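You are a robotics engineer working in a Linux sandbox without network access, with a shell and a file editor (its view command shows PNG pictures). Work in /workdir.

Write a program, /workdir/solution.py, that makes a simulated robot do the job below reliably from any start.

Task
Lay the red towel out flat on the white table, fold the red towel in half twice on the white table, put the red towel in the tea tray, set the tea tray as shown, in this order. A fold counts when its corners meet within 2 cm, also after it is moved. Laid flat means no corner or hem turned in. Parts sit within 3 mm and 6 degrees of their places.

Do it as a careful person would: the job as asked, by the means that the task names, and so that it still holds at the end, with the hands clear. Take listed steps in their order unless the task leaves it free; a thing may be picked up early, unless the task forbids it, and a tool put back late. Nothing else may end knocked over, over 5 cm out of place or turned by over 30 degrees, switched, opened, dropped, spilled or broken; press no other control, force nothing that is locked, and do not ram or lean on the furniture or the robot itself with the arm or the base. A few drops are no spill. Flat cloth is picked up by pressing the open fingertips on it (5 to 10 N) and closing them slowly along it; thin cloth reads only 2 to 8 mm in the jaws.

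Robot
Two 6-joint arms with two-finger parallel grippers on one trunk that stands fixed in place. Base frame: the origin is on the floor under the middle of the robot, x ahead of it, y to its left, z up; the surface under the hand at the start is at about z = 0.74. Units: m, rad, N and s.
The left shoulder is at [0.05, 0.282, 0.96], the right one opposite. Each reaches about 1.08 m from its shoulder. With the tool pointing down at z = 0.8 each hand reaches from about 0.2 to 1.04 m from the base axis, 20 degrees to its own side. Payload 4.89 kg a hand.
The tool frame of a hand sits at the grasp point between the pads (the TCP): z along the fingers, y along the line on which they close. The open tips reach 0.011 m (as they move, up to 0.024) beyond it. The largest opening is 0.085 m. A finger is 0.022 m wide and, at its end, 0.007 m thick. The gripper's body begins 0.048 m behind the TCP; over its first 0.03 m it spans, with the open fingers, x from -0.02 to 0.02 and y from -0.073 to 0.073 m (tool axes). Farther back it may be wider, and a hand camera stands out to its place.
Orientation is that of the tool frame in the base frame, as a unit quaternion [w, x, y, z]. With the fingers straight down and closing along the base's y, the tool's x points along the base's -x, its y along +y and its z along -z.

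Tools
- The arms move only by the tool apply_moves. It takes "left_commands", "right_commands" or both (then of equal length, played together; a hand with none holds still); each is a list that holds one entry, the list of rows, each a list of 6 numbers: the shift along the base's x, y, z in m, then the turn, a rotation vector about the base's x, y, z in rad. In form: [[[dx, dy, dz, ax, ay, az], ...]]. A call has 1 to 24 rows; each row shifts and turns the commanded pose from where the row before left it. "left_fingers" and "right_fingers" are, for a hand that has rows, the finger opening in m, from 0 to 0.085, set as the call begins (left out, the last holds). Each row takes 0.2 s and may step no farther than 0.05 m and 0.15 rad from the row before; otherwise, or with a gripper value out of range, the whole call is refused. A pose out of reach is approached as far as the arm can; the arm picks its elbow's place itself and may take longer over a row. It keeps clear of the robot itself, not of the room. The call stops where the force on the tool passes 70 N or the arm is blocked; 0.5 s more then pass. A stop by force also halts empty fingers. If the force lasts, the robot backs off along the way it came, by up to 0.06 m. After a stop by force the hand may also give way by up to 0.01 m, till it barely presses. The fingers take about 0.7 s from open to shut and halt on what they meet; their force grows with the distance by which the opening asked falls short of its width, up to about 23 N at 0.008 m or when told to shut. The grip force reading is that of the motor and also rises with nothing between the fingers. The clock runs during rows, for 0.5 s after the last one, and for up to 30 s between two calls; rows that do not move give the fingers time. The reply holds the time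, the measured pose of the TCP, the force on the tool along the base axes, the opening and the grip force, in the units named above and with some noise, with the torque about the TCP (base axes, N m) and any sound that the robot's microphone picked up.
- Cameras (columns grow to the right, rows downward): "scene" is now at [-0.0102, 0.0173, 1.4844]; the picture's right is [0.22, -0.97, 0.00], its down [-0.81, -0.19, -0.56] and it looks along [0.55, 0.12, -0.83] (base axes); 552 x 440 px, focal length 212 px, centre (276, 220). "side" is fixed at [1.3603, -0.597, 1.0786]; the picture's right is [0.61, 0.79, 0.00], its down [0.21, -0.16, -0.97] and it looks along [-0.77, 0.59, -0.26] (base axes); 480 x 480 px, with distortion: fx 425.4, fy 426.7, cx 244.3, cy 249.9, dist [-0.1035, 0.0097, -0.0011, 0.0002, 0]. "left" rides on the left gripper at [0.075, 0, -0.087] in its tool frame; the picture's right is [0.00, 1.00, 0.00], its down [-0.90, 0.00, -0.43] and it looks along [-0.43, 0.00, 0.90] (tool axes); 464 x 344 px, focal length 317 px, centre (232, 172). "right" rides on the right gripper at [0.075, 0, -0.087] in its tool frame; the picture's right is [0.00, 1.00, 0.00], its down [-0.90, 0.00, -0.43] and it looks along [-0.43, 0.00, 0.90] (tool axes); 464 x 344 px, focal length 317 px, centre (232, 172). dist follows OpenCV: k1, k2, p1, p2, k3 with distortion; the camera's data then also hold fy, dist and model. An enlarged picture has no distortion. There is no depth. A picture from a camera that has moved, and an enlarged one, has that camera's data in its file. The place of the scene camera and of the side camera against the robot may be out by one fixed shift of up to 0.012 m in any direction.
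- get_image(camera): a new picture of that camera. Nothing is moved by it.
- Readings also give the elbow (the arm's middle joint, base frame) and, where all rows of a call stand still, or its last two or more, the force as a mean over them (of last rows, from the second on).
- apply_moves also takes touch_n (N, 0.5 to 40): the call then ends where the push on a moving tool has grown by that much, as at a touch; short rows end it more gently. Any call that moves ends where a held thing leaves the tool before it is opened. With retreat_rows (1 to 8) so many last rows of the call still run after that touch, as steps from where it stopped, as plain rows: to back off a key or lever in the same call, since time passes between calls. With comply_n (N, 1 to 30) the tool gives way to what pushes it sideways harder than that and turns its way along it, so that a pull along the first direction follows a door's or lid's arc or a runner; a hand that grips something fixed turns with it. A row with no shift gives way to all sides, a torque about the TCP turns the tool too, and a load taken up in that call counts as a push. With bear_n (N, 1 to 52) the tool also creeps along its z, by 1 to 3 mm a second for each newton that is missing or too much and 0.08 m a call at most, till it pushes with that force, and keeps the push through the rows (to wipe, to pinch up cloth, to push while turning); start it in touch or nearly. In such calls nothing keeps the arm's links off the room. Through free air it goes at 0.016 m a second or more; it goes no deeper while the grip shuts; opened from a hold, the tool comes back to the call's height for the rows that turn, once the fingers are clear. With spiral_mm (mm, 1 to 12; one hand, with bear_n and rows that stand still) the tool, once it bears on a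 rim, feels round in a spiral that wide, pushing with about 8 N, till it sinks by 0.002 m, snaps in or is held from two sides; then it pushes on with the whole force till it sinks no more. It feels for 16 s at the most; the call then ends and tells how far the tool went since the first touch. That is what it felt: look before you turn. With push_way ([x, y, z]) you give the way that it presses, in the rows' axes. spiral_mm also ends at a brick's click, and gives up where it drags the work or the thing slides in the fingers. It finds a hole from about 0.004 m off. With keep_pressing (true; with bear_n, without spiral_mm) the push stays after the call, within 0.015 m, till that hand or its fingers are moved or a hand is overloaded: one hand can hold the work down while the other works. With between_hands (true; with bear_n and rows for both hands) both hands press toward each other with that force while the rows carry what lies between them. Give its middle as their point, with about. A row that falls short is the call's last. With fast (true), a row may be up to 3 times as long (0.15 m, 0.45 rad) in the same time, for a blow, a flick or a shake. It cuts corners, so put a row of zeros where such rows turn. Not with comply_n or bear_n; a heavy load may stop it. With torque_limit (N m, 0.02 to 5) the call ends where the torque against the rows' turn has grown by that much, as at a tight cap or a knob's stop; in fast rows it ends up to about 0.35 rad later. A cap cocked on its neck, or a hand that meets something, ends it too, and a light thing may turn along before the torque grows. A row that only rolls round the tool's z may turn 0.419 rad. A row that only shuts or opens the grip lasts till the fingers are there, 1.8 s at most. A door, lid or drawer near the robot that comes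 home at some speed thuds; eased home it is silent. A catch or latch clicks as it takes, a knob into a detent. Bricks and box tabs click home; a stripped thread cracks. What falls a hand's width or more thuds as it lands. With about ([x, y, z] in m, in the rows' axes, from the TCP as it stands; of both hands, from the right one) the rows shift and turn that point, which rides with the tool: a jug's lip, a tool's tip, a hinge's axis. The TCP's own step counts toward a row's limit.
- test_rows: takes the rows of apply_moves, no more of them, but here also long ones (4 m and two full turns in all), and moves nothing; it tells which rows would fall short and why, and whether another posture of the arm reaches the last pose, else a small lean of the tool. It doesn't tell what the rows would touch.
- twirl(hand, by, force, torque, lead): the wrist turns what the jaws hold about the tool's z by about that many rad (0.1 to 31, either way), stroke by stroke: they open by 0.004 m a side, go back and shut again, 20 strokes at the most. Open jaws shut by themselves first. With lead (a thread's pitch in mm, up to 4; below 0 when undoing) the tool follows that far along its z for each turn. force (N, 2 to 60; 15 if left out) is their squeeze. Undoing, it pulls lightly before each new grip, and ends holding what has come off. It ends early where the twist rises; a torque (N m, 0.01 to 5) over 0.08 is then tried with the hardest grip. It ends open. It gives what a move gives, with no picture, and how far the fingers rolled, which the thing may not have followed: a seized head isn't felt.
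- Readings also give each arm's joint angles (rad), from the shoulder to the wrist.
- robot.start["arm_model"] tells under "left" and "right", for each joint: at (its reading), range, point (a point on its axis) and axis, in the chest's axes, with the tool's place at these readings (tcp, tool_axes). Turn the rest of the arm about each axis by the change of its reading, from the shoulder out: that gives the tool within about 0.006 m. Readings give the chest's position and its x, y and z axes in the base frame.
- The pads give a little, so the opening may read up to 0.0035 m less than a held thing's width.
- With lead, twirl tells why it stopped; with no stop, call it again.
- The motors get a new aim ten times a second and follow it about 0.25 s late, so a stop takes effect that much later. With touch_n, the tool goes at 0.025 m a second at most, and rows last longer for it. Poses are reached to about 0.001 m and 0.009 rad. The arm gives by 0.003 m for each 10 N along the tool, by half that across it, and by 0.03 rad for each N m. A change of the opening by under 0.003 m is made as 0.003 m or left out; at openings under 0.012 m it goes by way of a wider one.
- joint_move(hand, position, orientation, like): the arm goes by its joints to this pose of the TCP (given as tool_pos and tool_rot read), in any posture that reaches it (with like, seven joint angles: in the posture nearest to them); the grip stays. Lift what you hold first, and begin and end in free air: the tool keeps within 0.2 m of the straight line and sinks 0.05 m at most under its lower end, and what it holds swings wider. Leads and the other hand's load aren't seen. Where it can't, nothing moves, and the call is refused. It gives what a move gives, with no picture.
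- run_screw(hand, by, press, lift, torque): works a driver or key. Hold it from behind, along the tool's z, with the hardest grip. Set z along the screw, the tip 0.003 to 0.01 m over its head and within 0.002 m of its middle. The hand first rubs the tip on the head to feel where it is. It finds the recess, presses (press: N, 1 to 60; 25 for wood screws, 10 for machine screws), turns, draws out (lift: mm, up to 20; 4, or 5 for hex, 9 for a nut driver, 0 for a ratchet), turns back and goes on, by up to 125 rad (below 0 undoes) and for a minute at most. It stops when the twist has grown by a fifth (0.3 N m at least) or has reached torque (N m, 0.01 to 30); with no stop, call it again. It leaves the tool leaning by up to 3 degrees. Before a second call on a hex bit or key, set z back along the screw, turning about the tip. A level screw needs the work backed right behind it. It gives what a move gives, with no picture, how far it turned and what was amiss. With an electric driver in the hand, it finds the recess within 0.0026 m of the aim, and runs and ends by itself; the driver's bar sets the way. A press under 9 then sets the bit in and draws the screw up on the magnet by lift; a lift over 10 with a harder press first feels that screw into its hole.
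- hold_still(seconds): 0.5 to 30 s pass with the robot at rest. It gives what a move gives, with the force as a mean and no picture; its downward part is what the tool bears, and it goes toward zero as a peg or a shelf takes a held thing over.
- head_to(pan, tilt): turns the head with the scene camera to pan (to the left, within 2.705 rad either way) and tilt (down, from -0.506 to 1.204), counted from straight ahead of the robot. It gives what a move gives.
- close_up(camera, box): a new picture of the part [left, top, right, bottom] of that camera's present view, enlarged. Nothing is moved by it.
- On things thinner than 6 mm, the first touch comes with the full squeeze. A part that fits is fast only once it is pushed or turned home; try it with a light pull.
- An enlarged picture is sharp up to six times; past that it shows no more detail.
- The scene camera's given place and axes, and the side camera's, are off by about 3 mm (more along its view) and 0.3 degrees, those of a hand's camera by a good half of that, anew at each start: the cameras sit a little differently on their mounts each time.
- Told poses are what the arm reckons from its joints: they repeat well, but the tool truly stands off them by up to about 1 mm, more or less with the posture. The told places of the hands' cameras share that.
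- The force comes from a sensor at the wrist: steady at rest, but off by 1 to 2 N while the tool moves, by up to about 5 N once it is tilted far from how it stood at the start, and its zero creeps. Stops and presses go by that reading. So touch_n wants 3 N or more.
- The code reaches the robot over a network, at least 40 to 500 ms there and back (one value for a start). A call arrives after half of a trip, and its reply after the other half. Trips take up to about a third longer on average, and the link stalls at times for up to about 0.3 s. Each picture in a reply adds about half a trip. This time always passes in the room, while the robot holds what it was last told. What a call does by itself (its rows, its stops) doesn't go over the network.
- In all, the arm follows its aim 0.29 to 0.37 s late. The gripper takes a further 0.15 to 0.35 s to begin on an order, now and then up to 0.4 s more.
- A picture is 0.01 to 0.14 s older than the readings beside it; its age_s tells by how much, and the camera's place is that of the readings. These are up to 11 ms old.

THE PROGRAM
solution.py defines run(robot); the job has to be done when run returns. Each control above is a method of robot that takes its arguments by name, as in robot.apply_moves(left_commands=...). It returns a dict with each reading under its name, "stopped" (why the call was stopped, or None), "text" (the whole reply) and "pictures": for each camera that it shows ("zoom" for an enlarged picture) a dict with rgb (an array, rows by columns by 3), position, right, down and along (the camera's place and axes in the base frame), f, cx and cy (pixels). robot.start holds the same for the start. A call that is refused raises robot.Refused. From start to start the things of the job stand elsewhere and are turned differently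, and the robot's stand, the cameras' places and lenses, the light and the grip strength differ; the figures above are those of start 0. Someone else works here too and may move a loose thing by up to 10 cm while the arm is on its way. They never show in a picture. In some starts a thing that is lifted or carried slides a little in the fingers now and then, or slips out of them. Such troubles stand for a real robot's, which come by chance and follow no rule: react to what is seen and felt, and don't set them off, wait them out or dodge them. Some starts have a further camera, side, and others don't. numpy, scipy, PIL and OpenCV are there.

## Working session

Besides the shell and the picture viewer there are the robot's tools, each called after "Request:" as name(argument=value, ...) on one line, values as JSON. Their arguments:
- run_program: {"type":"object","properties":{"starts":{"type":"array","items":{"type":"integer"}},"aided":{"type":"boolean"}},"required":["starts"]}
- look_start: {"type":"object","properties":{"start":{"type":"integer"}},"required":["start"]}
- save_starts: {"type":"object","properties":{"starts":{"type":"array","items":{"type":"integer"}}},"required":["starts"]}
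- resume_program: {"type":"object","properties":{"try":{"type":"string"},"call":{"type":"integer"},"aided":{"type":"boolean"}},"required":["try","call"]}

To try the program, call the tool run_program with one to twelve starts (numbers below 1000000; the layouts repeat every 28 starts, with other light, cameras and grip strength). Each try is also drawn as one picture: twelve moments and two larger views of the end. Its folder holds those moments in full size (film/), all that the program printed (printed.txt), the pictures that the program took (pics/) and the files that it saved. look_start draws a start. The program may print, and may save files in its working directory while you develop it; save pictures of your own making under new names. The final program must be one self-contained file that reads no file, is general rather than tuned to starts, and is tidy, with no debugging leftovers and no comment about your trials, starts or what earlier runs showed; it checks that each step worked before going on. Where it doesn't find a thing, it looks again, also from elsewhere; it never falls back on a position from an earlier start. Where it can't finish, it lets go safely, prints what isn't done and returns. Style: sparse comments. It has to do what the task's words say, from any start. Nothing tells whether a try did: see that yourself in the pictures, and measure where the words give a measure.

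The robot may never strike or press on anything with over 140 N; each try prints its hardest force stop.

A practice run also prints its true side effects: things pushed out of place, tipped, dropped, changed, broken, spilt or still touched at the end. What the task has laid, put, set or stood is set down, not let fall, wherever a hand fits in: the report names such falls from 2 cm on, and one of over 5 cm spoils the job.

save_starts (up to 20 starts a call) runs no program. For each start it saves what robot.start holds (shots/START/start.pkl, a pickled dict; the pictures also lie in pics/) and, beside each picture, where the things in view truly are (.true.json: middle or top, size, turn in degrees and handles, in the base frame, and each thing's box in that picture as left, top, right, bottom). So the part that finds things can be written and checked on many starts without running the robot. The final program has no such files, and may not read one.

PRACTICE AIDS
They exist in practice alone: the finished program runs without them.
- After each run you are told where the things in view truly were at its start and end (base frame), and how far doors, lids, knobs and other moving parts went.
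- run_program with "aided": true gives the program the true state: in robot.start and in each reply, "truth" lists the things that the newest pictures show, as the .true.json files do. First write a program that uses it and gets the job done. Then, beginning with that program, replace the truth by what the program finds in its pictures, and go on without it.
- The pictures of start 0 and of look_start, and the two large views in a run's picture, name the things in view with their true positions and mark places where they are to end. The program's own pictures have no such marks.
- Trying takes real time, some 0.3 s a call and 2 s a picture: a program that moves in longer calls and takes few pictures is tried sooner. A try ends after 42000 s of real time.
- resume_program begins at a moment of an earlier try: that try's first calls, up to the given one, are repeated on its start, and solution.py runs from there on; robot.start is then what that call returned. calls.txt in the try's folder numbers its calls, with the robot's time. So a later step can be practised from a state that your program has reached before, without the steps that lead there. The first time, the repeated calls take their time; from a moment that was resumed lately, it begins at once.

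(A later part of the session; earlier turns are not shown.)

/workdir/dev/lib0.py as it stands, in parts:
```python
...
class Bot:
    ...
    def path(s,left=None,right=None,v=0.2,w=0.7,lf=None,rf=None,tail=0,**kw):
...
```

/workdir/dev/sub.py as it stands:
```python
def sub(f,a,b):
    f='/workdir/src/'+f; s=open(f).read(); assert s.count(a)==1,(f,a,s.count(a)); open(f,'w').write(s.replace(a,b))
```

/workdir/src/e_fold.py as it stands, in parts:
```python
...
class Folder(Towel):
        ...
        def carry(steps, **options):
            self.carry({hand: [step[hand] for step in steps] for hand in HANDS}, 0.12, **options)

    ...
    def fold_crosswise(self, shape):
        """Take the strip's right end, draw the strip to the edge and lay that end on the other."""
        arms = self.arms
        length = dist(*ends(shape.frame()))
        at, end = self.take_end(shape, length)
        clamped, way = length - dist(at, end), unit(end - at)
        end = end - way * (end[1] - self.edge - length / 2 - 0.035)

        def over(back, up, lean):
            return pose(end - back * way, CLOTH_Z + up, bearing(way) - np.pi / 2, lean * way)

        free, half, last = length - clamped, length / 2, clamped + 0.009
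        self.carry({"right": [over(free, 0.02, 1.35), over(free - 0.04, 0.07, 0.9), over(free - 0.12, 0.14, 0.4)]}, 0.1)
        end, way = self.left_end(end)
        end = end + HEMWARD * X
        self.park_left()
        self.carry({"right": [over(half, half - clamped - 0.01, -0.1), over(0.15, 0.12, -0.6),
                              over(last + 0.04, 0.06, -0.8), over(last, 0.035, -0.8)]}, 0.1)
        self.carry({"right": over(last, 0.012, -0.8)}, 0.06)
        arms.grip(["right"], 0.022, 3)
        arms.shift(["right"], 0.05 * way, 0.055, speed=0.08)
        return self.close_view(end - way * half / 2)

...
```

```bash
cd /workdir; cat dev/r24.py; cat dev/r25.py; cat dev/sub.py; cat src/c_outline.py; cat src/g_run.py
```

```text
_V={}
def zm(t,cam,p,size,name,px=260):
    a=t.arms
    if cam not in _V: _V[cam]=View(a.call('get_image',camera=cam)['pictures'][cam])
    v=_V[cam]; u=v.project(np.array([p]))[0]; half=v.f*size/((np.array(p)-v.origin)@v.axes[2])
    r=a.call('close_up',camera=cam,box=[int(u[0]-half),int(u[1]-half),int(u[0]+half),int(u[1]+half)])
    _S['n']+=1; cv2.imwrite('z_%03d_%s.png'%(_S['n'],name),cv2.resize(np.asarray(r['pictures']['zoom']['rgb'])[...,::-1],(px,px),interpolation=cv2.INTER_AREA))
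def lk(t,name,z):
    _S['n']+=1; cv2.imwrite('z_%03d_%s.png'%(_S['n'],name),crop(t.arms.look('left'),z))
def run(robot):
    arms=Arms(robot); t=Folder(arms); t.edge=-0.282; t.mid=t.edge+LONG/2+0.022
    globals()['HEMWARD']=OFF
    shape=Outline([arms.look('right')],CLOTH_Z+0.002); said('SLID',shape)
    length=LONG
    at,end=t.take_end(shape,length)
    clamped,way=length-dist(at,end),unit(end-at)
    end=end-way*(end[1]-t.edge-length/2-0.035)
    def over(back,up,lean,dx=0.0,roll=0.0,yaw=0.0):
        return pose(end-back*way+dx*X,CLOTH_Z+up,bearing(way)-np.pi/2+yaw,lean*way+roll*X)
    free,half,last=length-clamped,length/2,clamped+0.009
    t.carry({"right":[over(free,0.02,1.35),over(free-0.04,0.07,0.9),over(free-0.12,0.14,0.4)]},0.1)
    end,way=t.left_end(end); end=end+OFF*X; log('clamped',clamped)
    arms.move({'left':pose((0.86,0.21),0.9,-1.65,0.95*heading(-1.65))})
    V=variants(last,half,half-clamped-0.01)
    for i,n in enumerate(TRIALS):
        v=[over(*w) for w in V[n]]
        if i: t.carry({'right':[over(0.15,0.12,-0.6),over(half,half-clamped-0.02,0.0),over(free-0.12,0.14,0.5),over(free-0.03,0.06,1.1),over(free-0.12,0.14,0.4)]},0.15)
        for k,p in enumerate(v):
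            t.carry({'right':p},0.1 if k<len(v)-1 else 0.06)
            if k>=len(v)-4: lk(t,n+str(k),max(0.79,p[2]-0.03))
        log(n,_corn())
def variants(last,half,top):
    return {'base':[(half,top,-0.1),(0.15,0.12,-0.6),(last+0.04,0.06,-0.8),(last,0.035,-0.8),(last,0.012,-0.8)],
       'late':[(half,top,0.5),(0.15,0.12,0.4),(last+0.06,0.06,0.2),(last+0.01,0.025,-0.3),(last,0.012,-0.8)],
       'mid':[(half,top,0.2),(0.15,0.12,0.0),(last+0.04,0.06,-0.1),(last+0.005,0.03,-0.4),(last,0.012,-0.8)],
       'later':[(half,top,0.8),(0.16,0.12,0.7),(last+0.07,0.05,0.5),(last+0.02,0.015,0.0),(last,0.012,-0.8)]}
OFF=0.025
def crop(v,z):
    u=v.project(np.array([[0.81,-0.06,z]]))[0]
    im=cv2.getRectSubPix(np.clip(v.rgb,0,255).astype(np.uint8),(168,125),(float(u[0]),float(u[1])))
    return cv2.resize(im[::-1,::-1,::-1],(336,250),interpolation=cv2.INTER_CUBIC)
TRIALS=['late','later','mid']
def run(robot):
    arms=Arms(robot); t=Folder(arms); t.edge=EDGE; t.mid=t.edge+LONG/2+0.022
    shape=Outline([arms.look('right')],CLOTH_Z+0.002)
    _d=dist
    f=Folder.take_end
    Folder.take_end=lambda self,s,l: f(self,s,LONG if l>0.3 else l)
    shape=t.fold_again(shape); log('smooth',shape.is_smooth())
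    bay=np.array([0.403,EDGE+0.143])
    t.put_in(shape,bay,0.0,TRAY_FLOOR+0.002); log('smooth',t.close_view(bay).is_smooth())
EDGE=-0.282
def sub(f,a,b):
    f='/workdir/src/'+f; s=open(f).read(); assert s.count(a)==1,(f,a,s.count(a)); open(f,'w').write(s.replace(a,b))


# ---------------------------------------------------------------- seeing the towel

LONG, SHORT = 0.455, 0.312
TOP = Grid((0.2, -0.5), (1.3, 0.5), 0.001)
# side: 1 or -1 as the long hem runs to the right or to the left of the way inward, 0 where that is not known
Corner = namedtuple("Corner", "at inward angle side", defaults=[0])


def redness(view):
    r, g, b = np.moveaxis(cv2.GaussianBlur(view.rgb, (0, 0), 0.6), 2, 0)
    return (r - g - 1.5 * abs(g - b)) / (r + 25) * (r > 45)


def closed(mask):
    return cv2.morphologyEx(mask.astype(np.uint8), cv2.MORPH_CLOSE, disc(8)) > 0


def largest(mask):
    labels, count = ndimage.label(mask)
    if not count:
        return mask
    return ndimage.binary_fill_holes(labels == np.bincount(labels[mask]).argmax())


def sides(frame):
    return np.linalg.norm(frame - np.roll(frame, -1, 0), axis=1)


def bisector(frame, k):
    """The way into a frame from one of its corners."""
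    return unit(unit(frame[k - 1] - frame[k]) + unit(frame[(k + 1) % 4] - frame[k]))


def hem_way(corner, side):
    return heading(bearing(corner.inward) - side * np.pi / 4)


class Shape:
    """A patch of the table's grid."""

    def __init__(self, mask, name):
        self.mask = largest(mask)
        self.area = self.mask.sum() * TOP.step ** 2
        if self.area < 0.003:
            raise Trouble(f"the {name} is not in sight")
        contours, _ = cv2.findContours(self.mask.astype(np.uint8), cv2.RETR_EXTERNAL,
                                       cv2.CHAIN_APPROX_NONE)
        self.cells = contours[0][:, 0, ::-1]
        self.rim = TOP.place(self.cells)
        self.middle = TOP.place(np.argwhere(self.mask).mean(0))

    def frame(self):
        """The corners of the straight-sided figure that fits the rim, from near right anticlockwise."""
        box = cv2.boxPoints(cv2.minAreaRect(self.rim.astype(np.float32))).astype(float)
        box = np.array(sorted(box, key=lambda p: bearing(p - box.mean(0))))
        lines = []
        for a, b in zip(box, np.roll(box, -1, 0)):
            way = unit(b - a)
            along, off = (self.rim - a) @ way / dist(a, b), (self.rim - a) @ left_of(way)
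            side = self.rim[(abs(along - 0.5) < 0.42) & (off < 0.035)]
            if len(side) < 20:
                return box
            line = cv2.fitLine(side.astype(np.float32) * 500, cv2.DIST_HUBER, 0, 0.01, 0.001).ravel()
            lines.append((left_of(line[:2]), left_of(line[:2]) @ line[2:] / 500))
        return np.array([np.linalg.solve([m, n], [p, q])
                         for (m, p), (n, q) in zip(lines[-1:] + lines, lines)], float)

    def dents(self, frame, skip=0.0):
        """For each corner of the frame, how far the cloth falls short of the frame's sides around it."""
        gap = cv2.distanceTransform((~self.mask).astype(np.uint8), cv2.DIST_L2, 5) * TOP.step
        return np.array([max(TOP.at(gap, np.linspace(at + skip * unit(to - at), (at + to) / 2, 80)).max()
                             for to in (frame[k - 1], frame[k - 3])) for k, at in enumerate(frame)])


class Outline(Shape):
    """The towel's shape on the table, each cell taken from the nearest view that sees it."""

    def __init__(self, views, z=CLOTH_Z):
        self.views, self.z = list(views), z
        points = TOP.points(z)
        self.red = np.zeros(points.shape[:2], np.float32)
        hems = np.zeros_like(self.red)
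        nearest = np.full(self.red.shape, np.inf)
        for view in self.views:
            image = np.maximum(redness(view), 0)
            thin = cv2.morphologyEx(image, cv2.MORPH_TOPHAT, disc(3))
            away = np.linalg.norm(points - view.origin, axis=2)
            used = view.sees(points) & (away < nearest)
            self.red[used], hems[used] = view.sample(image, points)[used], view.sample(thin, points)[used]
            nearest[used] = away[used]
        self.seen = np.isfinite(nearest)
        solid = largest(closed(cv2.morphologyEx((self.red > 0.24).astype(np.uint8), cv2.MORPH_OPEN, disc(2))))
        near = cv2.dilate(solid.astype(np.uint8), disc(12)) > 0
        # The outer stripes are as white as the table; only a thin red hem bounds them.
        super().__init__(closed(near & ((self.red > 0.24) | (hems > 0.045))), "towel")

    def corners(self, radius=35, widest=2.3):
        """Points of the rim with little cloth around them."""
        kernel = disc(radius).astype(np.float32)
        share = cv2.filter2D(self.mask.astype(np.float32), -1, kernel / kernel.sum())
        angles = 2 * np.pi * share[tuple(self.cells.T)]
        offsets = np.argwhere(kernel) - radius
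        found = []
        for k in np.argsort(angles):
            if angles[k] > widest:
                break
            if all(dist(self.rim[k], other.at) > 0.04 for other in found):
                around = tuple(np.clip(self.cells[k] + offsets, 0, np.array(self.mask.shape) - 1).T)
                if self.seen[around].mean() > 0.8:
                    found.append(Corner(self.rim[k], unit(offsets[self.mask[around]].mean(0)), angles[k]))
        return found

    def contrast(self, points, way):
        """How strongly the colour changes around points, going the given way."""
        inner = cv2.erode(self.mask.astype(np.uint8), disc(4))
        slope = sum(part * ndimage.gaussian_filter(self.red, 1.5, order=order)
                    for part, order in zip(way, ((1, 0), (0, 1))))
        return TOP.at(cv2.blur((inner * slope) ** 2, (41, 41)), points)

    def along_stripes(self, points, way):
        """The share of points where the stripes run the given way."""
        ahead, aside = self.contrast(points, way), self.contrast(points, left_of(way))
        return float(np.mean((aside > 3.5 * ahead) & (TOP.at(self.mask, points) > 0.5)))

    def is_smooth(self):
        """Whether no edge or ridge runs aslant between the stripes."""
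        view, frame = self.views[-1], self.frame()
        light = np.log(view.sample(view.rgb, TOP.points(self.z))[..., 0] + 10)
        gx, gy = (ndimage.gaussian_filter(light, 1.5, order=order) for order in ((1, 0), (0, 1)))
        slant = (((gx + 1j * gy) * np.exp(-1j * bearing(frame[1] - frame[0]))) ** 2).imag
        plain = self.mask & (self.red > 0.75 * np.median(self.red[self.mask]))
        return abs(cv2.blur(slant * cv2.erode(plain.astype(np.uint8), disc(5)), (25, 25))).max() < 0.007 ** 2

    def with_side(self, corner):
        """The corner with its long hem, along which the stripes run."""
        spot = [corner.at + 0.035 * corner.inward]
        return corner._replace(side=min((1, -1), key=lambda side: self.contrast(spot, hem_way(corner, side))[0]))


# ---------------------------------------------------------------- the job

STEPS = ["lay the towel flat", "fold it once", "fold it again", "put it in the tray", "set the tray"]


def stow_towel(towel, tea, done):
    """Flatten, fold and put in the towel. A step that fails is tried again if the one before still holds."""

    def put_in(shape):
        tea.take_stock()
        bay, way = tea.on_tray(TOWEL_BAY), wrap(2 * tea.angle) / 2
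        towel.put_in(towel.close_view(shape.middle), bay + 0.008 * heading(way), way, TRAY_FLOOR + 0.002)
        return towel.close_view(bay)

    actions = [None, towel.fold_lengthwise, towel.fold_again, put_in]
    results = [towel.is_flat,
               lambda shape: towel.is_folded(shape, LONG, (0.016, 0.011, 0.011, 0.016)),
               lambda shape: towel.is_folded(shape, LONG / 2) and shape.middle[0] > NEAR,
               lambda shape: towel.is_folded(shape, LONG / 2) and tea.contains(shape.rim)]
    for _ in range(20):
        if not done:
            shape = towel.lay_flat()
            done.append(STEPS[0])
        step = len(done)
        try:
            shape = actions[step](shape)
        except Trouble as trouble:
            print("Looking again:", trouble)
            shape = None
            with suppress(Trouble):
                shape = towel.look_again()
        if shape and results[step](shape):
            done.append(STEPS[step])
        elif not (shape and results[step - 1](shape)):
            print("Starting over, as this failed:", STEPS[step])
            done.clear()
        if len(done) == len(results):
            return
    raise Trouble("the towel does not stay folded")


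def run(robot):
    arms, done = Arms(robot), []
    towel = Folder(arms)
    try:
        towel.survey()
        tea = TeaSet(arms, towel.edge)
        stow_towel(towel, tea, done)
        tea.set_tray()
        done.append(STEPS[-1])
    except Trouble as trouble:
        print("Stopped:", trouble)
        with suppress(Trouble):
            towel.let_go()
        with suppress(Trouble):
            arms.move({hand: shifted(arms.pose(hand), z=max(0.0, 1.0 - arms.pose(hand)[2])) for hand in HANDS},
                      fingers=OPEN)
    print("Not done: " + ", ".join(STEPS[len(done):]) if len(done) < len(STEPS) else "Done.")
```

```bash
cd /workdir; python3 - <<'E'
import sys; sys.path.insert(0,'dev')
from sub import sub
sub('e_fold.py','''        self.carry({"right": [over(half, half - clamped - 0.01, -0.1), over(0.15, 0.12, -0.6),
                              over(last + 0.04, 0.06, -0.8), over(last, 0.035, -0.8)]}, 0.1)
''','''        # The wrist turns over last, so that the corners beside the jaws trail and are not tucked under.
        self.carry({"right": [over(half, half - clamped - 0.01, 0.5), over(0.15, 0.12, 0.4),
                              over(last + 0.06, 0.06, 0.2), over(last + 0.01, 0.025, -0.3)]}, 0.1)
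''')
sub('c_outline.py','0.007 ** 2','0.008 ** 2')
E
./mk.sh dev/r11.py dev/r25.py; cat dev/r11.py; cat dev/hook.py | head -80
```

```text
def _stage(name,label):
    f=getattr(Folder,name)
    def w(self,*a,**k):
        try: r=f(self,*a,**k)
        except Trouble as e: log('!',label,e); raise
        if r is not None: said(label,r)
        return r
    setattr(Folder,name,w)
_stage('fold_lengthwise','FOLD1'); _stage('fold_crosswise','FOLD2'); _stage('put_in','PUT'); _stage('settle','SETTLED')
_cv=Folder.close_view
def _cv2(self,at,*a):
    r=_cv(self,at,*a)
    if at[0]<0.6: said('IN',r)
    return r
Folder.close_view=_cv2
_wrap(Folder,'back_off',args=False)
_c0=Arms.call
CAP=10000
def _cap(self,tool,**a):
    if _S['calls']>=CAP: log('CAP'); raise SystemExit
    return _c0(self,tool,**a)
Arms.call=_cap
_run0=run
def run(robot):
    try: _run0(robot)
    except SystemExit: pass
    log('END')


# ======== development hook
from scipy import optimize
import time as _t, pickle as _pk, functools as _ft, traceback as _tb
_LOG=open('log.txt','w'); _T0=_t.time(); _S={'n':0,'truth':None,'calls':0,'depth':0}
def log(*a): print('[%4d c%d t%d]'%(_t.time()-_T0,_S['calls'],_S.get('time',0)),*a,file=_LOG,flush=True)
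def _f(v):
    if isinstance(v,Corner): return 'C(%.3f,%.3f in%.2f a%d s%d)'%(*v.at,bearing(v.inward),np.degrees(v.angle),v.side)
    if isinstance(v,Shape): return 'O(%.3f)'%(v.area/0.135)
    if isinstance(v,dict): return '{'+', '.join('%s:%s'%(str(k)[0],_f(x)) for k,x in v.items())+'}'
    if isinstance(v,np.ndarray): return str(np.round(v,3).tolist()) if v.size<13 else 'arr'
    if isinstance(v,(list,tuple)): return '['+', '.join(_f(x) for x in v)+']'
    if isinstance(v,float): return '%.4g'%v
    return str(v)[:60]
def _towel():
    for t in _S['truth'] or []:
        if t['name']=='red towel': return t
def _tt(t):
    c=np.array(t['own_corners']); d=np.linalg.norm(c-np.roll(c,-1,0),axis=1)
    return 'TRUE %s sides %s top %s open %s'%(t['own_corners'],(d*1000).astype(int).tolist(),t['top_z'],t['lies_open'])
_call=Arms.call
def _c(self,tool,**a):
    r=_call(self,tool,**a); _S['calls']+=1; _S['time']=self.now['time']; _S['arms']=self
    if r.get('truth'): _S['truth']=r['truth']
    if r.get('stopped') and 'as much as was asked' not in r['stopped']: log('   stop:',r['stopped'][:110])
    return r
Arms.call=_c
def _wrap(cls,name,args=True,truth=False,width=False,side=False):
    f=getattr(cls,name)
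    @_ft.wraps(f)
    def w(self,*a,**k):
        if args: log('>',name,*[_f(x) for x in a])
        try: r=f(self,*a,**k)
        except Trouble as e:
            log('!',name,e); raise
        arms=_S.get('arms')
        if side and SIDECAM and 'side' in arms.robot.start.get('pictures',{'side':1}):
            try: arms.call('get_image',camera='side')
            except Trouble: pass
        t=_towel()
        if r is not None or truth or width:
            log('<',name,_f(r) if r is not None else '', 'w %.4f %.4f'%(arms.width('left'),arms.width('right')) if width else '', _tt(t) if truth and t else '')
        return r
    setattr(cls,name,w)
SIDECAM=False
_oi=Outline.__init__
def _o(self,*a,**k):
    _oi(self,*a,**k)
    P=TOP.points(CLOTH_Z)[::2,::2]; im=np.zeros(P.shape,np.uint8)
    for v in self.views:
        s=v.sees(P); im[s]=np.clip(v.sample(v.rgb,P)[s][:,::-1],0,255)
    im[tuple((self.cells//2).T)]=(0,255,0)
    c=lambda p:tuple(int(round(a)) for a in ((np.array(p[:2])-TOP.low)/TOP.step/2)[::-1])
    t=_towel()
    for i,m in enumerate(t['own_corners'] if t else []): cv2.circle(im,c(m),3,[(0,0,0),(255,0,0),(255,0,255),(0,200,255)][i],-1)
    x0=0.22 if self.middle[0]<0.6 else 0.6
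    (a,b),(d,e)=c((x0,-0.38)),c((x0+0.5,0.28)); im=np.ascontiguousarray(im[b:e,a:d][::-1,::-1])
    cv2.putText(im,'c%d v%d %.2f/%s'%(_S['calls'],len(self.views),self.area/0.135,t and t['lies_open']),(3,14),0,0.45,(0,255,255),1)
    _S['n']+=1; cv2.imwrite('o_%03d_%s.png'%(_S['n'],len(self.views)),im)
Outline.__init__=_o
for _n in ('survey','inspect','left_view'): _wrap(Towel,_n,args=False,truth=True)
for _n in ('open_out','brush','hand_over'): _wrap(Towel,_n)
_wrap(Towel,'pinch',width=True); _wrap(Towel,'stretch',args=False,width=True)
_wrap(Towel,'best_hem',args=False); _wrap(Towel,'lay_diagonal')
_ins=Towel.inspect
def _ins2(self,shape):
    shape=_ins(self,shape); fr=shape.frame(); t=_towel()
    if shape.area>0.6*LONG*SHORT: log('ST',(sides(fr)*1000).round().astype(int).tolist(),(shape.dents(fr)*1000).astype(int).tolist(),_depths(shape),'FLAT' if self.is_flat(shape,STRAIGHT) else 'G' if self.near_hem_is_straight(shape) else 'b')
    return shape
Towel.inspect=_ins2
_la=Towel.lay_away; _lt=Towel.lay_toward
def _la2(self,c,s,**k): log('LAY','far' if c['left'].side<0 else 'over'); return _la(self,c,s,**k)
def _lt2(self,c,s): log('LAY near'); return _lt(self,c,s)
Towel.lay_away=_la2; Towel.lay_toward=_lt2
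def _depths(shape):
    w=_towel()
    if not w: return ''
    c=np.array(w['own_corners']); fr=shape.frame()
    ins=cv2.distanceTransform(shape.mask.astype(np.uint8),cv2.DIST_L2,5)
```

Request:
resume_program(try="113_start242", call=118, aided=true)

```text
start 242: the program ran to its end; ended at 407 s after 39 calls; force stops 0; side effects: none; picture: runs/126_start242/film.png
truly, at the start (base frame, m): red towel middle [0.93, -0.049, 0.768], its own corners [[0.955, -0.044, 0.741], [1.036, -0.049, 0.741], [0.87, -0.022, 0.755], [0.772, -0.105, 0.743]], 17% lying open; white table top [0.87, 0.085, 0.74], turned 0.0 degrees; tea tray top [0.395, -0.138, 0.744], turned 0.0 degrees; glass holder middle [0.252, 0.124, 0.755], turned 74.0 degrees; gold-rimmed tea glass middle [0.269, 0.2, 0.78], turned 6.0 degrees; glass holder middle [0.35, 0.123, 0.755], turned 100.0 degrees; gold-rimmed tea glass middle [0.444, 0.203, 0.78], turned -96.0 degrees; glass holder middle [0.429, 0.112, 0.755], turned -79.0 degrees; gold-rimmed tea glass middle [0.518, 0.192, 0.78], turned 86.0 degrees; sugar shaker middle [0.518, 0.107, 0.772], turned 83.0 degrees; tea tray middle [0.395, -0.095, 0.752], turned 0.0 degrees; tea tray leaflet middle [0.44, 0.344, 0.873], turned 0.0 degrees; upholstery button middle [0.52, 0.5, 0.806], turned 90.0 degrees; fixings tray middle [0.66, 0.57, 0.82], turned 90.0 degrees; upholstery button middle [0.52, 0.59, 0.806], turned 90.0 degrees
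truly, at the end (base frame, m): red towel middle [0.403, -0.139, 0.747], its own corners [[0.3, -0.062, 0.745], [0.294, -0.067, 0.745], [0.29, -0.069, 0.747], [0.289, -0.072, 0.749]], 26% lying open; white table top [0.87, 0.085, 0.74], turned 0.0 degrees; tea tray top [0.395, -0.138, 0.744], turned 0.0 degrees; glass holder middle [0.252, 0.124, 0.755], turned 74.0 degrees; gold-rimmed tea glass middle [0.269, 0.2, 0.78], turned 6.0 degrees; glass holder middle [0.35, 0.123, 0.755], turned 100.0 degrees; gold-rimmed tea glass middle [0.444, 0.203, 0.78], turned -96.0 degrees; glass holder middle [0.429, 0.112, 0.755], turned -79.0 degrees; gold-rimmed tea glass middle [0.518, 0.192, 0.78], turned 86.0 degrees; sugar shaker middle [0.518, 0.107, 0.772], turned 83.0 degrees; tea tray leaflet middle [0.44, 0.344, 0.873], turned 0.0 degrees; tea tray middle [0.395, -0.095, 0.752], turned 0.0 degrees; button press lever middle [0.375, 0.582, 1.125], turned to -0.0 degrees (shut 0.0, open 80.0); upholstery button middle [0.52, 0.5, 0.806], turned 90.0 degrees; button press ram middle [0.36, 0.55, 0.896], slid to 0.0 (shut 0.0, open 0.042); fixings tray middle [0.66, 0.57, 0.82], turned 90.0 degrees
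truly, parts that move: button press lever turns from 0 (shut) to 80 (open) degrees: -0 at the start, -0 to -0 on the way, -0 at the end; button press ram slides from 0 (shut) to 42 (open) mm: 0 at the start, 0 to 0 on the way, 0 at the end
```

```bash
cd /workdir; cat runs/126_start242/log.txt | cut -c1-300; ls runs/126_start242 runs/126_start242/pics; cat om.sh; ./om.sh 4 runs/126_start242/o_*.png
```

```text
[ 125 c21 t356] FOLD2 at [0.738, -0.251] sides [156.0, 227.0, 154.0, 227.0] dents [0.0, 2.0, 0.0, 1.0] top 0.756 D 7 3 5 2 7 5 (892,-32,1) (897,-30,2) (896,-27,4) (895,-27,6)
[ 125 c21 t356] smooth True
[ 281 c39 t406] IN at [0.292, -0.222] sides [228.0, 153.0, 227.0, 161.0] dents [1.0, 1.0, 1.0, 7.0] top 0.76 D 15 4 7 3 12 8 (300,-62,5) (294,-67,5) (290,-69,7) (289,-72,9)
[ 281 c39 t406] smooth True
runs/126_start242:
calls.txt
film
film.png
log.txt
o_001_1.png
o_002_1.png
o_003_1.png
o_004_1.png
o_005_1.png
o_006_1.png
pics
printed.txt
solution.py

runs/126_start242/pics:
152_right.json
152_right.png
153_right.json
153_right.png
160_right.json
160_right.png
168_left.json
168_left.png
176_right.json
176_right.png
183_right.json
183_right.png
196_right.json
196_right.png
#!/bin/bash
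# om.sh cols files... : montage of small outline drawings
python3 - "$@" <<'PY'
import sys,cv2,numpy as np,re
cols=int(sys.argv[1]); ims=[]
for f in sys.argv[2:]:
    im=cv2.imread(f)
    if im.shape[0]>260: s=250/im.shape[0]; im=cv2.resize(im,None,fx=s,fy=s,interpolation=cv2.INTER_AREA)
    b=np.zeros((250,336,3),np.uint8); im=im[:250,:336]; b[:im.shape[0],:im.shape[1]]=im
    cv2.putText(b,re.sub(r'runs/|pics/|start|\.png','',f),(3,244),0,0.45,(0,255,255),1); ims.append(b)
while len(ims)%cols: ims.append(np.zeros_like(ims[0]))
cv2.imwrite('v/m1.png',np.vstack([np.hstack(ims[i:i+cols]) for i in range(0,len(ims),cols)]))
PY
```

```bash
cd /workdir; python3 - <<'E'
import cv2,numpy as np
d='runs/126_start242/pics/'
ims=[cv2.imread(d+f) for f in ('176_right.png','196_right.png')]
ims=[cv2.resize(i[50:300,90:380],None,fx=2,fy=2,interpolation=cv2.INTER_CUBIC) for i in ims]
cv2.imwrite('v/m1.png',np.hstack(ims))
E
```

```text
(no output)
```

View /workdir/v/m1.png

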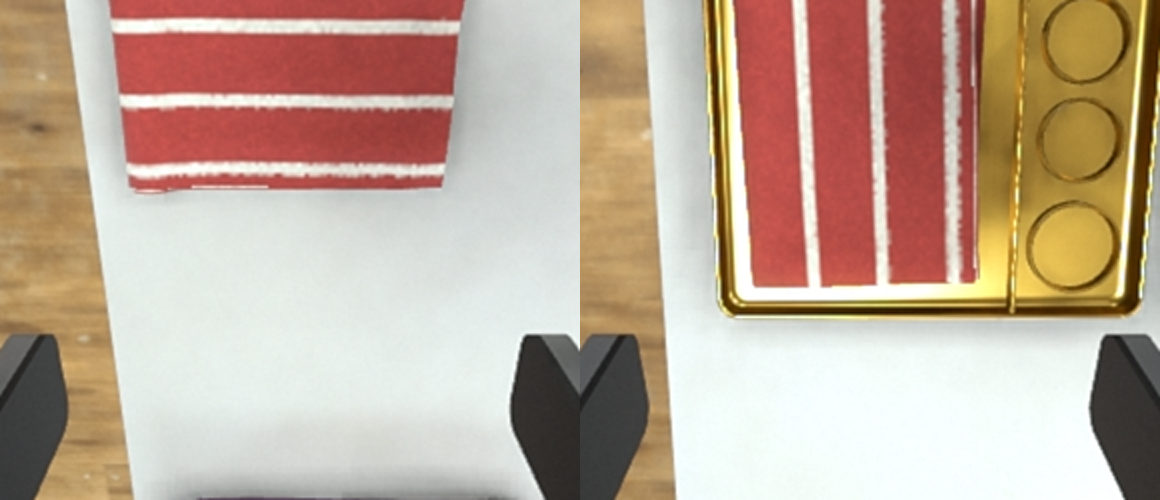

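```bash
cd /workdir; grep -h -E "FOLD2 at|IN at" runs/11[2-8]*/log.txt | sed -E 's/.*\] (FOLD2|IN) at.* D /\1 /' | head -60; ls -d runs/119*; ls runs/119_start250; cat runs/119_start250/printed.txt
```

```text
FOLD2 13 9 3 9 10 10 (900,-22,1) (900,-22,4) (891,-20,5) (895,-19,13)
IN 20 4 10 10 14 13 (305,-55,5) (299,-63,5) (295,-65,6) (292,-66,16)
FOLD2 3 8 7 4 4 8 (894,-27,1) (888,-23,1) (893,-28,5) (896,-26,3)
IN 6 11 5 3 6 11 (289,-60,6) (290,-65,5) (289,-55,10) (286,-55,8)
FOLD2 7 6 4 3 6 5 (895,-19,1) (897,-22,3) (891,-23,5) (893,-22,7)
IN 13 5 9 2 15 4 (299,-58,5) (295,-66,7) (292,-71,8) (292,-69,9)
FOLD2 10 8 3 3 8 10 (896,-76,1) (899,-76,3) (892,-76,8) (891,-78,10)
IN 13 2 8 4 9 5 (298,-102,5) (292,-108,7) (292,-108,9) (291,-112,11)
FOLD2 8 9 5 1 7 11 (891,-22,1) (896,-20,2) (887,-19,6) (886,-20,7)
IN 13 4 4 7 7 11 (301,-50,5) (297,-49,6) (294,-52,8) (292,-58,11)
FOLD2 4 4 3 2 4 2 (896,-30,2) (894,-27,1) (894,-27,5) (894,-26,3)
IN 10 9 3 3 11 8 (295,-60,6) (298,-58,5) (296,-49,7) (294,-50,5)
FOLD2 14 7 7 4 12 10 (890,-25,1) (895,-25,7) (901,-29,6) (901,-33,7)
IN 13 3 9 4 12 4 (295,-49,5) (289,-55,8) (286,-57,9) (289,-59,11)
FOLD2 13 21 4 21 20 13 (893,-31,2) (892,-27,1) (892,-33,22) (880,-33,4)
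IN 14 8 4 18 6 15 (290,-60,6) (293,-57,5) (286,-58,10) (299,-71,8)
FOLD2 15 11 7 4 11 13 (895,-26,1) (893,-33,3) (884,-26,5) (881,-28,7)
IN 22 5 11 9 14 11 (302,-46,5) (297,-56,6) (292,-56,7) (292,-65,10)
FOLD2 11 6 10 3 9 4 (894,-35,3) (897,-25,1) (892,-26,5) (893,-24,3)
IN 15 9 4 3 13 11 (297,-64,7) (295,-61,5) (292,-52,7) (289,-51,5)
FOLD2 18 11 3 5 13 15 (899,-72,1) (898,-75,3) (890,-74,11) (886,-78,12)
IN 20 3 9 8 12 10 (298,-105,5) (294,-113,9) (292,-113,12) (292,-121,16)
FOLD2 8 5 7 2 7 3 (896,-31,3) (899,-24,1) (897,-24,6) (897,-23,4)
IN 9 8 7 2 8 9 (300,-51,6) (303,-44,5) (295,-44,8) (294,-44,6)
IN 23 6 13 7 17 10 (303,-49,5) (298,-61,6) (292,-62,7) (292,-69,10)
IN 14 5 8 8 8 7 (303,-44,5) (301,-52,6) (297,-49,7) (298,-57,10)
IN 18 6 6 14 7 12 (302,-40,5) (300,-46,6) (295,-42,8) (295,-56,11)
runs/119_start250
runs/119_start251
runs/119_start252
runs/119_start253
runs/119_start254
runs/119_start255
runs/119_start256
runs/119_start257
runs/119_start258
runs/119_start259
calls.txt
film
film.png
pics
printed.txt
solution.py
Done.
```

```bash
cd /workdir; python3 - <<'E'
import sys; sys.path.insert(0,'dev')
from sub import sub
sub('e_fold.py','clamped + 0.009','clamped + 0.017')
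E
grep -c "< left_view" runs/*/log.txt | grep -v ":0" | awk -F: '{n+=$2; print} END{print n}' | tail -70 | tr '\n' ' '; echo; grep -h -A1 "< left_view" runs/11[0-8]*/log.txt | cut -c1-260 | head -50; cat dev/un5.py; head -5 runs/119_start258/calls.txt | cut -c1-300
```

```text
runs/101_start211/log.txt:2 runs/101_start212/log.txt:2 runs/101_start216/log.txt:4 runs/101_start217/log.txt:2 runs/101_start219/log.txt:2 runs/101_start220/log.txt:2 runs/101_start221/log.txt:5 runs/101_start223/log.txt:2 runs/101_start224/log.txt:2 runs/102_start199/log.txt:2 runs/102_start200/log.txt:2 runs/102_start201/log.txt:2 runs/102_start207/log.txt:2 runs/102_start211/log.txt:2 runs/102_start212/log.txt:2 runs/102_start213/log.txt:2 runs/102_start216/log.txt:2 runs/102_start217/log.txt:3 runs/102_start220/log.txt:2 runs/102_start221/log.txt:2 runs/102_start224/log.txt:5 runs/104_start225/log.txt:2 runs/104_start226/log.txt:4 runs/104_start227/log.txt:2 runs/104_start228/log.txt:2 runs/104_start229/log.txt:3 runs/104_start230/log.txt:10 runs/104_start231/log.txt:14 runs/104_start232/log.txt:3 runs/104_start234/log.txt:2 runs/104_start235/log.txt:2 runs/104_start236/log.txt:7 runs/104_start237/log.txt:2 runs/108_start103/log.txt:1 runs/110_start100/log.txt:1 runs/110_start101/log.txt:1 runs/110_start102/log.txt:1 runs/110_start103/log.txt:1 runs/111_start199/log.txt:1 runs/111_start200/log.txt:1 runs/111_start201/log.txt:1 runs/111_start207/log.txt:1 runs/111_start211/log.txt:1 runs/111_start212/log.txt:1 runs/111_start213/log.txt:3 runs/111_start216/log.txt:1 runs/111_start217/log.txt:1 runs/111_start220/log.txt:1 runs/111_start224/log.txt:1 runs/112_start199/log.txt:1 runs/112_start200/log.txt:2 runs/112_start201/log.txt:2 runs/112_start207/log.txt:2 runs/112_start211/log.txt:1 runs/112_start213/log.txt:3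 runs/112_start220/log.txt:1 runs/112_start221/log.txt:2 runs/113_start238/log.txt:1 runs/113_start239/log.txt:1 runs/113_start240/log.txt:1 runs/113_start241/log.txt:1 runs/113_start242/log.txt:1 runs/113_start243/log.txt:1 runs/113_start244/log.txt:1 runs/113_start245/log.txt:2 runs/113_start246/log.txt:1 runs/113_start247/log.txt:1 runs/113_start248/log.txt:1 runs/113_start249/log.txt:1 628 
[ 557 c38 t97] < left_view O(0.602)  TRUE [[0.952, 0.015, 0.741], [0.672, 0.163, 0.741], [0.895, -0.208, 0.741], [0.731, -0.367, 0.774]] sides [316, 432, 230, 442] top 0.803 open 0.58
[ 557 c38 t97] < best_hem {l:C(0.949,0.017 in-2.84 a89 s-1), r:C(0.731,-0.376 in1.57 a0 s1)}  
--
[ 509 c38 t84] < left_view O(0.580)  TRUE [[0.934, -0.027, 0.741], [0.651, 0.106, 0.745], [0.894, -0.255, 0.741], [0.73, -0.415, 0.758]] sides [312, 435, 229, 438] top 0.795 open 0.56
[ 509 c38 t84] < best_hem {l:C(0.933,-0.027 in-2.90 a88 s-1), r:C(0.730,-0.423 in1.57 a0 s1)}  
--
[ 588 c38 t94] < left_view O(0.558)  TRUE [[0.94, -0.002, 0.741], [0.659, 0.14, 0.741], [0.804, -0.254, 0.741], [0.733, -0.39, 0.75]] sides [314, 419, 153, 439] top 0.809 open 0.54
[ 588 c38 t94] < best_hem {l:C(0.941,-0.002 in-2.93 a90 s-1), r:C(0.731,-0.378 in1.57 a0 s1)}  
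--
[ 461 c38 t82] < left_view O(0.555)  TRUE [[0.927, 0.004, 0.741], [0.678, 0.141, 0.741], [0.91, -0.23, 0.741], [0.73, -0.362, 0.785]] sides [284, 437, 227, 417] top 0.81 open 0.53
[ 461 c38 t82] < best_hem {l:C(0.928,0.004 in-2.90 a91 s-1), r:C(0.730,-0.376 in1.57 a0 s1)}  
--
[ 453 c38 t80] < left_view O(0.602)  TRUE [[0.952, 0.012, 0.741], [0.672, 0.157, 0.741], [0.898, -0.211, 0.744], [0.73, -0.369, 0.775]] sides [315, 431, 232, 442] top 0.801 open 0.58
[ 453 c38 t80] < best_hem {l:C(0.947,0.011 in-2.86 a90 s-1), r:C(0.730,-0.377 in1.57 a0 s1)}  
--
[ 606 c50 t117] < left_view O(0.577)  TRUE [[0.951, -0.001, 0.741], [0.683, 0.153, 0.747], [0.9, -0.234, 0.744], [0.73, -0.369, 0.773]] sides [309, 443, 219, 430] top 0.807 open 0.55
[ 607 c50 t117] < best_hem {l:C(0.953,0.000 in-2.91 a89 s-1), r:C(0.730,-0.376 in1.57 a0 s1)}  
--
[ 470 c38 t87] < left_view O(0.590)  TRUE [[0.947, 0.014, 0.741], [0.67, 0.164, 0.741], [0.909, -0.197, 0.745], [0.73, -0.36, 0.777]] sides [315, 432, 244, 433] top 0.797 open 0.58
[ 470 c38 t87] < best_hem {l:C(0.945,0.014 in-2.88 a89 s-1), r:C(0.730,-0.369 in1.57 a0 s1)}  
--
[ 460 c45 t92] < left_view O(0.609)  TRUE [[0.951, 0.011, 0.741], [0.671, 0.163, 0.741], [0.881, -0.205, 0.743], [0.731, -0.366, 0.779]] sides [318, 423, 222, 438] top 0.805 open 0.59
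[ 460 c45 t92] < best_hem {l:C(0.947,0.010 in-2.84 a91 s-1), r:C(0.730,-0.376 in1.57 a0 s1)}  
--
[ 510 c38 t100] < left_view O(0.604)  TRUE [[0.938, 0.015, 0.741], [0.659, 0.159, 0.741], [0.903, -0.198, 0.743], [0.729, -0.362, 0.773]] sides [313, 432, 240, 432] top 0.793 open 0.57
[ 510 c38 t100] < best_hem {l:C(0.938,0.013 in-2.91 a88 s-1), r:C(0.730,-0.372 in1.57 a0 s1)}  
--
[ 453 c38 t82] < left_view O(0.591)  TRUE [[0.949, 0.01, 0.741], [0.667, 0.152, 0.741], [0.896, -0.212, 0.741], [0.73, -0.37, 0.762]] sides [315, 430, 230, 439] top 0.798 open 0.57
[ 453 c38 t82] < best_hem {l:C(0.948,0.009 in-2.87 a90 s-1), r:C(0.731,-0.376 in1.57 a0 s1)}  
--
[ 497 c38 t91] < left_view O(0.419)  TRUE [[0.761, -0.191, 0.8], [0.748, 0.101, 0.743], [0.933, -0.228, 0.741], [0.73, -0.421, 0.768]] sides [297, 377, 281, 234] top 0.805 open 0.42
[ 583 c45 t105] TIP b off [-92, 26, -532] err [11, -5, -3] z [-419, -529, -283, 10]
--
[ 826 c65 t157] < left_view O(0.464)  TRUE [[0.791, -0.145, 0.757], [0.989, 0.081, 0.741], [0.737, -0.248, 0.741], [0.969, -0.413, 0.767]] sides [300, 414, 285, 321] top 0.793 open 0.45
[ 892 c72 t171] TIP b off [-81, 32, -525] err [-4, -18, 10] z [-419, -535, -302, 5]
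--
[1222 c104 t259] < left_view O(0.525)  TRUE [[0.944, -0.031, 0.741], [0.718, 0.097, 0.741], [0.966, -0.256, 0.741], [0.731, -0.401, 0.775]] sides [259, 431, 278, 428] top 0.781 open 0.52
[1222 c104 t259] < best_hem {l:C(0.943,-0.029 in-2.81 a92 s-1), r:C(0.730,-0.424 in1.57 a0 s1)}  
--
[ 441 c38 t83] < left_view O(0.575)  TRUE [[0.915, -0.003, 0.741], [0.679, 0.144, 0.741], [0.958, -0.199, 0.741], [0.73, -0.368, 0.785]] sides [278, 442, 287, 411] top 0.795 open 0.57
[ 441 c38 t83] < best_hem {l:C(0.911,-0.002 in-2.86 a90 s-1), r:C(0.730,-0.376 in1.57 a0 s1)}  
--
[ 482 c38 t85] < left_view O(0.582)  TRUE [[0.95, 0.015, 0.741], [0.669, 0.16, 0.741], [0.892, -0.211, 0.741], [0.73, -0.367, 0.769]] sides [316, 432, 226, 441] top 0.804 open 0.57
[ 482 c38 t85] < best_hem {l:C(0.950,0.017 in-2.91 a88 s-1), r:C(0.730,-0.373 in1.57 a0 s1)}  
--
[ 530 c38 t84] < left_view O(0.589)  TRUE [[0.951, -0.055, 0.741], [0.679, 0.106, 0.741], [0.858, -0.286, 0.742], [0.73, -0.43, 0.772]] sides [316, 430, 194, 436] top 0.813 open 0.57
[ 530 c38 t84] < best_hem {l:C(0.951,-0.057 in-2.92 a87 s-1), r:C(0.730,-0.425 in1.57 a0 s1)}  
--
[ 510 c38 t95] < left_view O(0.582)  TRUE [[0.94, 0.01, 0.741], [0.661, 0.156, 0.741], [0.889, -0.212, 0.743], [0.731, -0.368, 0.76]] sides [314, 432, 222, 432] top 0.796 open 0.56
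[ 510 c38 t95] < best_hem {l:C(0.939,0.013 in-2.91 a90 s-1), r:C(0.731,-0.372 in1.57 a0 s1)}  
# un5.py run:"149 150" ... : small top views of picture groups
import sys; sys.path.insert(0,'dev'); from ld import *
g=src(); ims=[]
for a in sys.argv[1:]:
    if ':' in a: run,a=a.split(':'); d=glob.glob('runs/'+run)[0]
    fs=[glob.glob(d+'/pics/%03d_*.png'%int(k))[0] for k in a.split(',')]
    o=g['Outline']([g['View'](pic(x)) for x in fs],0.743)
    im=draw(g,o,((0.63,-0.36),(1.08,0.24)),label=d[-3:]+' '+a)
    ims.append(cv2.resize(im,(400,300),interpolation=cv2.INTER_AREA))
while len(ims)%4: ims.append(np.zeros_like(ims[0]))
cv2.imwrite('v/m1.png',np.vstack([np.hstack(ims[i:i+4]) for i in range(0,len(ims),4)]))
1 2.8 s apply_moves
2 2.9 s get_image
3 4.9 s apply_moves
4 5.0 s get_image
5 8.3 s apply_moves
```

```bash
cd /workdir; cat src/a_base.py src/b_arms.py
```

```text
"""Lay the red towel flat, fold it twice, put it in the tea tray and set the tray."""
from collections import namedtuple
from contextlib import suppress
from itertools import permutations

import cv2
import numpy as np
from scipy import ndimage, signal
from scipy.spatial.transform import Rotation

HANDS = ("left", "right")
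SIDE = {"left": 1, "right": -1}
TABLE_Z = 0.74
CLOTH_Z = TABLE_Z + 0.002
OPEN = 0.085
TIP = 0.024  # shut fingertips beyond the TCP
DOWN = np.diag([-1.0, 1.0, -1.0])
X, Y = np.eye(2)


class Trouble(Exception):
    """A step did not work."""


def turn(x=0.0, y=0.0, z=0.0):
    return Rotation.from_rotvec([x, y, z]).as_matrix()


def unit(v):
    return np.asarray(v, float) / max(np.linalg.norm(v), 1e-9)


def heading(angle):
    return np.array([np.cos(angle), np.sin(angle)])


def bearing(v):
    return float(np.arctan2(v[1], v[0]))


def left_of(v):
    return np.array([-v[1], v[0]])


def wrap(angle):
    return (angle + np.pi) % (2 * np.pi) - np.pi


def dist(a, b):
    return float(np.linalg.norm(np.subtract(a, b)))


def disc(radius):
    r = int(round(radius))
    return (np.hypot(*np.mgrid[-r:r + 1, -r:r + 1]) <= r + 0.3).astype(np.uint8)


class View:
    """A hand-camera picture with its geometry."""

    def __init__(self, picture, opening=OPEN):
        self.rgb = self.balanced(np.asarray(picture["rgb"], np.float32))
        self.origin = np.asarray(picture["position"], float)
        self.axes = np.array([picture["right"], picture["down"], picture["along"]], float)
        self.f = picture["f"]
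        self.centre = np.array([picture["cx"], picture["cy"]]) - 0.5
        rows, cols = np.indices(self.rgb.shape[:2])
        below, beside = (rows - self.centre[1]) / self.f, abs(cols - self.centre[0]) / self.f
        above_fingers = below < 0.05 + 8 * opening ** 2
        self.clear = (above_fingers | (beside < 4 * opening - 0.025)).astype(np.float32)

    @staticmethod
    def balanced(rgb):
        """The picture with the colour cast of the table taken out."""
        px = rgb.reshape(-1, 3)
        px = px[(px.max(1) > 90) & (px.max(1) < 252)]
        tint = 1 - px.min(1) / px.max(1)
        grey = px[tint < np.clip(np.percentile(tint, 10) + 0.07, 0.22, 0.36)] if len(px) else px
        if len(grey) < 500:
            return rgb
        cast = np.median(grey / grey.mean(1, keepdims=True), axis=0)
        clipped = np.clip((rgb.min(2, keepdims=True) - 235) / 20, 0, 1)
        return (rgb / (cast + (1 - cast) * clipped)).astype(np.float32)

    def project(self, points):
        d = (np.asarray(points, float) - self.origin) @ self.axes.T
        return self.centre + self.f * d[..., :2] / np.maximum(d[..., 2:], 1e-3)

    def sample(self, image, points):
        uv = self.project(points).astype(np.float32)
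        flat = uv.reshape(-1, uv.shape[-2], 2)
        got = cv2.remap(image, flat[..., 0], flat[..., 1], cv2.INTER_LINEAR)
        return got.reshape(uv.shape[:-1] + image.shape[2:])

    def sees(self, points):
        return self.sample(self.clear, points) > 0.99


class Grid:
    """Square cells on a level plane; rows run along x and columns along y."""

    def __init__(self, low, high, step):
        self.low, self.step = np.asarray(low, float), step
        self.x = np.arange(low[0], high[0], step)
        self.y = np.arange(low[1], high[1], step)

    def points(self, z):
        x, y = np.meshgrid(self.x, self.y, indexing="ij")
        return np.stack([x, y, np.full_like(x, z)], -1)

    def place(self, cells):
        return self.low + self.step * np.asarray(cells, float)

    def at(self, image, xy):
        cells = np.moveaxis((np.asarray(xy) - self.low) / self.step, -1, 0)
        return ndimage.map_coordinates(image.astype(np.float32), cells, order=1)


# ---------------------------------------------------------------- arms

def pose(xy, z, yaw=0.0, lean=(0.0, 0.0)):
    """Place of the shut fingertips, the way the camera faces, and the way the fingertips lean."""
    return np.array([xy[0], xy[1], z, yaw, lean[0], lean[1]], float)


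def shifted(p, xy=(0.0, 0.0), z=0.0):
    return p + pose(xy, z)


def rotation(p):
    return turn(x=p[5], y=-p[4]) @ turn(z=p[3]) @ DOWN


def tcp(p):
    return p[:3] - TIP * rotation(p)[:, 2]


def arm_span(hand, p):
    """How far the arm's two long links stretch for a pose, and their bearing."""
    along = rotation(p)[:, 2]
    wrist = tcp(p) - 0.242 * along - [0.06, 0.42 * SIDE[hand], 0.96]
    pan = bearing(wrist) + SIDE[hand] * np.arcsin(min(1, 0.134 / np.linalg.norm(wrist[:2])))
    joint = wrist - 0.1 * unit(np.cross(along, [-np.sin(pan), np.cos(pan), 0]))
    return np.hypot(joint[:2] @ heading(pan), joint[2]), pan


def in_reach(hand, p):
    return arm_span(hand, p)[0] < 0.803


def can_roll(hand, p):
    return abs(arm_span(hand, p)[1] - p[3]) < 2.9


def eased(hand, p, away=None):
    """The pose, leaned outward as far as the arm needs to reach it."""
    if away is None:
        away = unit([p[0], max(0.0, p[1] - 0.42 * SIDE[hand])])
    options = [p + pose((0, 0), 0, lean=more * away) for more in np.arange(0, max(1.3 - p[4], 0.01), 0.03)]
    return next((q for q in options if in_reach(hand, q)),
                min(options, key=lambda q: arm_span(hand, q)[0]))


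def viewpoint(hand, at, height, yaw=0.0, least=-0.25):
    """A pose whose camera, at a height over the table, looks as steeply down on a place as reach allows."""
    for lean in np.arange(least, 0.8, 0.05):
        back = height * np.tan(0.25 + lean) - 0.111 * np.sin(lean) - 0.075 * np.cos(lean)
        p = pose(at - back * heading(yaw), TABLE_Z + height - 0.111 * np.cos(lean) + 0.075 * np.sin(lean),
                 yaw, lean * heading(yaw))
        if in_reach(hand, p):
            break
    return p


class Arms:
    def __init__(self, robot):
        self.robot = robot
        self.now = dict(robot.start)

    def call(self, tool, **args):
        try:
            reply = getattr(self.robot, tool)(**args)
        except self.robot.Refused as refusal:
            raise Trouble(f"{tool} was refused: {refusal}") from refusal
        self.now.update(reply)
        return reply

    def width(self, hand):
        return self.now[hand + "_grip_width"]

    def force(self, hand):
        return np.array(self.now[hand + "_contact_force"])

    def pose(self, hand):
        w, x, y, z = self.now[hand + "_tool_rot"]
        axes = Rotation.from_quat([x, y, z, w]).as_matrix()
        tips = np.array(self.now[hand + "_tool_pos"]) + TIP * axes[:, 2]
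        lean = unit(axes[:2, 2]) * np.arctan2(np.linalg.norm(axes[:2, 2]), -axes[2, 2])
        yaw = bearing((turn(x=lean[1], y=-lean[0]).T @ axes @ DOWN)[:, 0])
        joints = self.now[hand + "_joint angles"]
        rolled = SIDE[hand] * (joints[-1] - joints[0])
        return pose(tips, tips[2], rolled + wrap(yaw - rolled), lean)

    def look(self, hand):
        return View(self.call("get_image", camera=hand)["pictures"][hand], self.width(hand))

    def rows(self, paths, speed):
        """Rows that take the hands through their poses in step, and the poses at which they end."""
        trails = {hand: [self.pose(hand)] for hand in paths}
        for k in range(max(len(path) for path in paths.values())):
            legs = {hand: (trails[hand][-1], eased(hand, path[min(k, len(path) - 1)]))
                    for hand, path in paths.items()}
            count = 1
            for a, b in legs.values():
                way, swing = dist(a[:3], b[:3]), dist(a[3:], b[3:])
                count = max(count, way / (0.2 * speed), (way + TIP * swing) / 0.049, swing / 0.135)
            for hand, (a, b) in legs.items():
                trails[hand] += list(np.linspace(a, b, int(np.ceil(count)) + 1)[1:])
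        rows = {}
        for hand, trail in trails.items():
            turns = Rotation.from_matrix([rotation(p) for p in trail])
            steps = np.diff([tcp(p) for p in trail], axis=0)
            rows[hand] = np.hstack([steps, (turns[1:] * turns[:-1].inv()).as_rotvec()]).tolist()
        return rows, {hand: trail[-1] for hand, trail in trails.items()}

    def play(self, rows, fingers=None, **options):
        """Run rows; tells why they were stopped, if they were."""
        for first in range(0, max(map(len, rows.values())), 24):
            args = {hand + "_commands": [part[first:first + 24]] for hand, part in rows.items()}
            if fingers is not None:
                args.update({hand + "_fingers": float(fingers) for hand in rows})
            reply = self.call("apply_moves", **args, **options)
            if reply["stopped"] or "out of reach" in reply["text"]:
                break
        return reply["stopped"]

    def move(self, paths, speed=0.25, fingers=None, rest=0):
        paths = {hand: np.atleast_2d(path) for hand, path in paths.items()}
        for _ in range(2):
            rows, ends = self.rows(paths, speed)
            stopped = self.play({hand: part + [[0.0] * 6] * rest for hand, part in rows.items()}, fingers)
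            if not (stopped and "in row 1 " in stopped and "left the tool" in stopped):
                break
        if stopped:
            raise Trouble(stopped)
        for hand, end in ends.items():
            if dist(self.pose(hand)[:3], end[:3]) > 0.025:
                raise Trouble(f"the {hand} hand fell short")

    def feel(self, hand, goal, newtons, speed=0.05):
        """Creep toward a pose; tells whether something resisted on the way."""
        rows, _ = self.rows({hand: [goal]}, speed)
        stopped = self.play(rows, touch_n=newtons)
        if stopped and "left the tool" in stopped:
            raise Trouble(stopped)
        return bool(stopped)

    def grip(self, hands, opening, rows=4, **options):
        self.play({hand: [[0.0] * 6] * rows for hand in hands}, opening, **options)

    def shift(self, hands, xy=(0.0, 0.0), z=0.0, **options):
        self.move({hand: shifted(self.pose(hand), xy, z) for hand in hands}, **options)

    def travel(self, goals, height, **options):
        """Go to poses by way of a safe height."""
        paths = {}
        for hand, goal in goals.items():
            here = self.pose(hand)
            paths[hand] = [shifted(p, z=max(0.0, height - p[2])) for p in (here, goal)] + [goal]
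        self.move(paths, **options)
```

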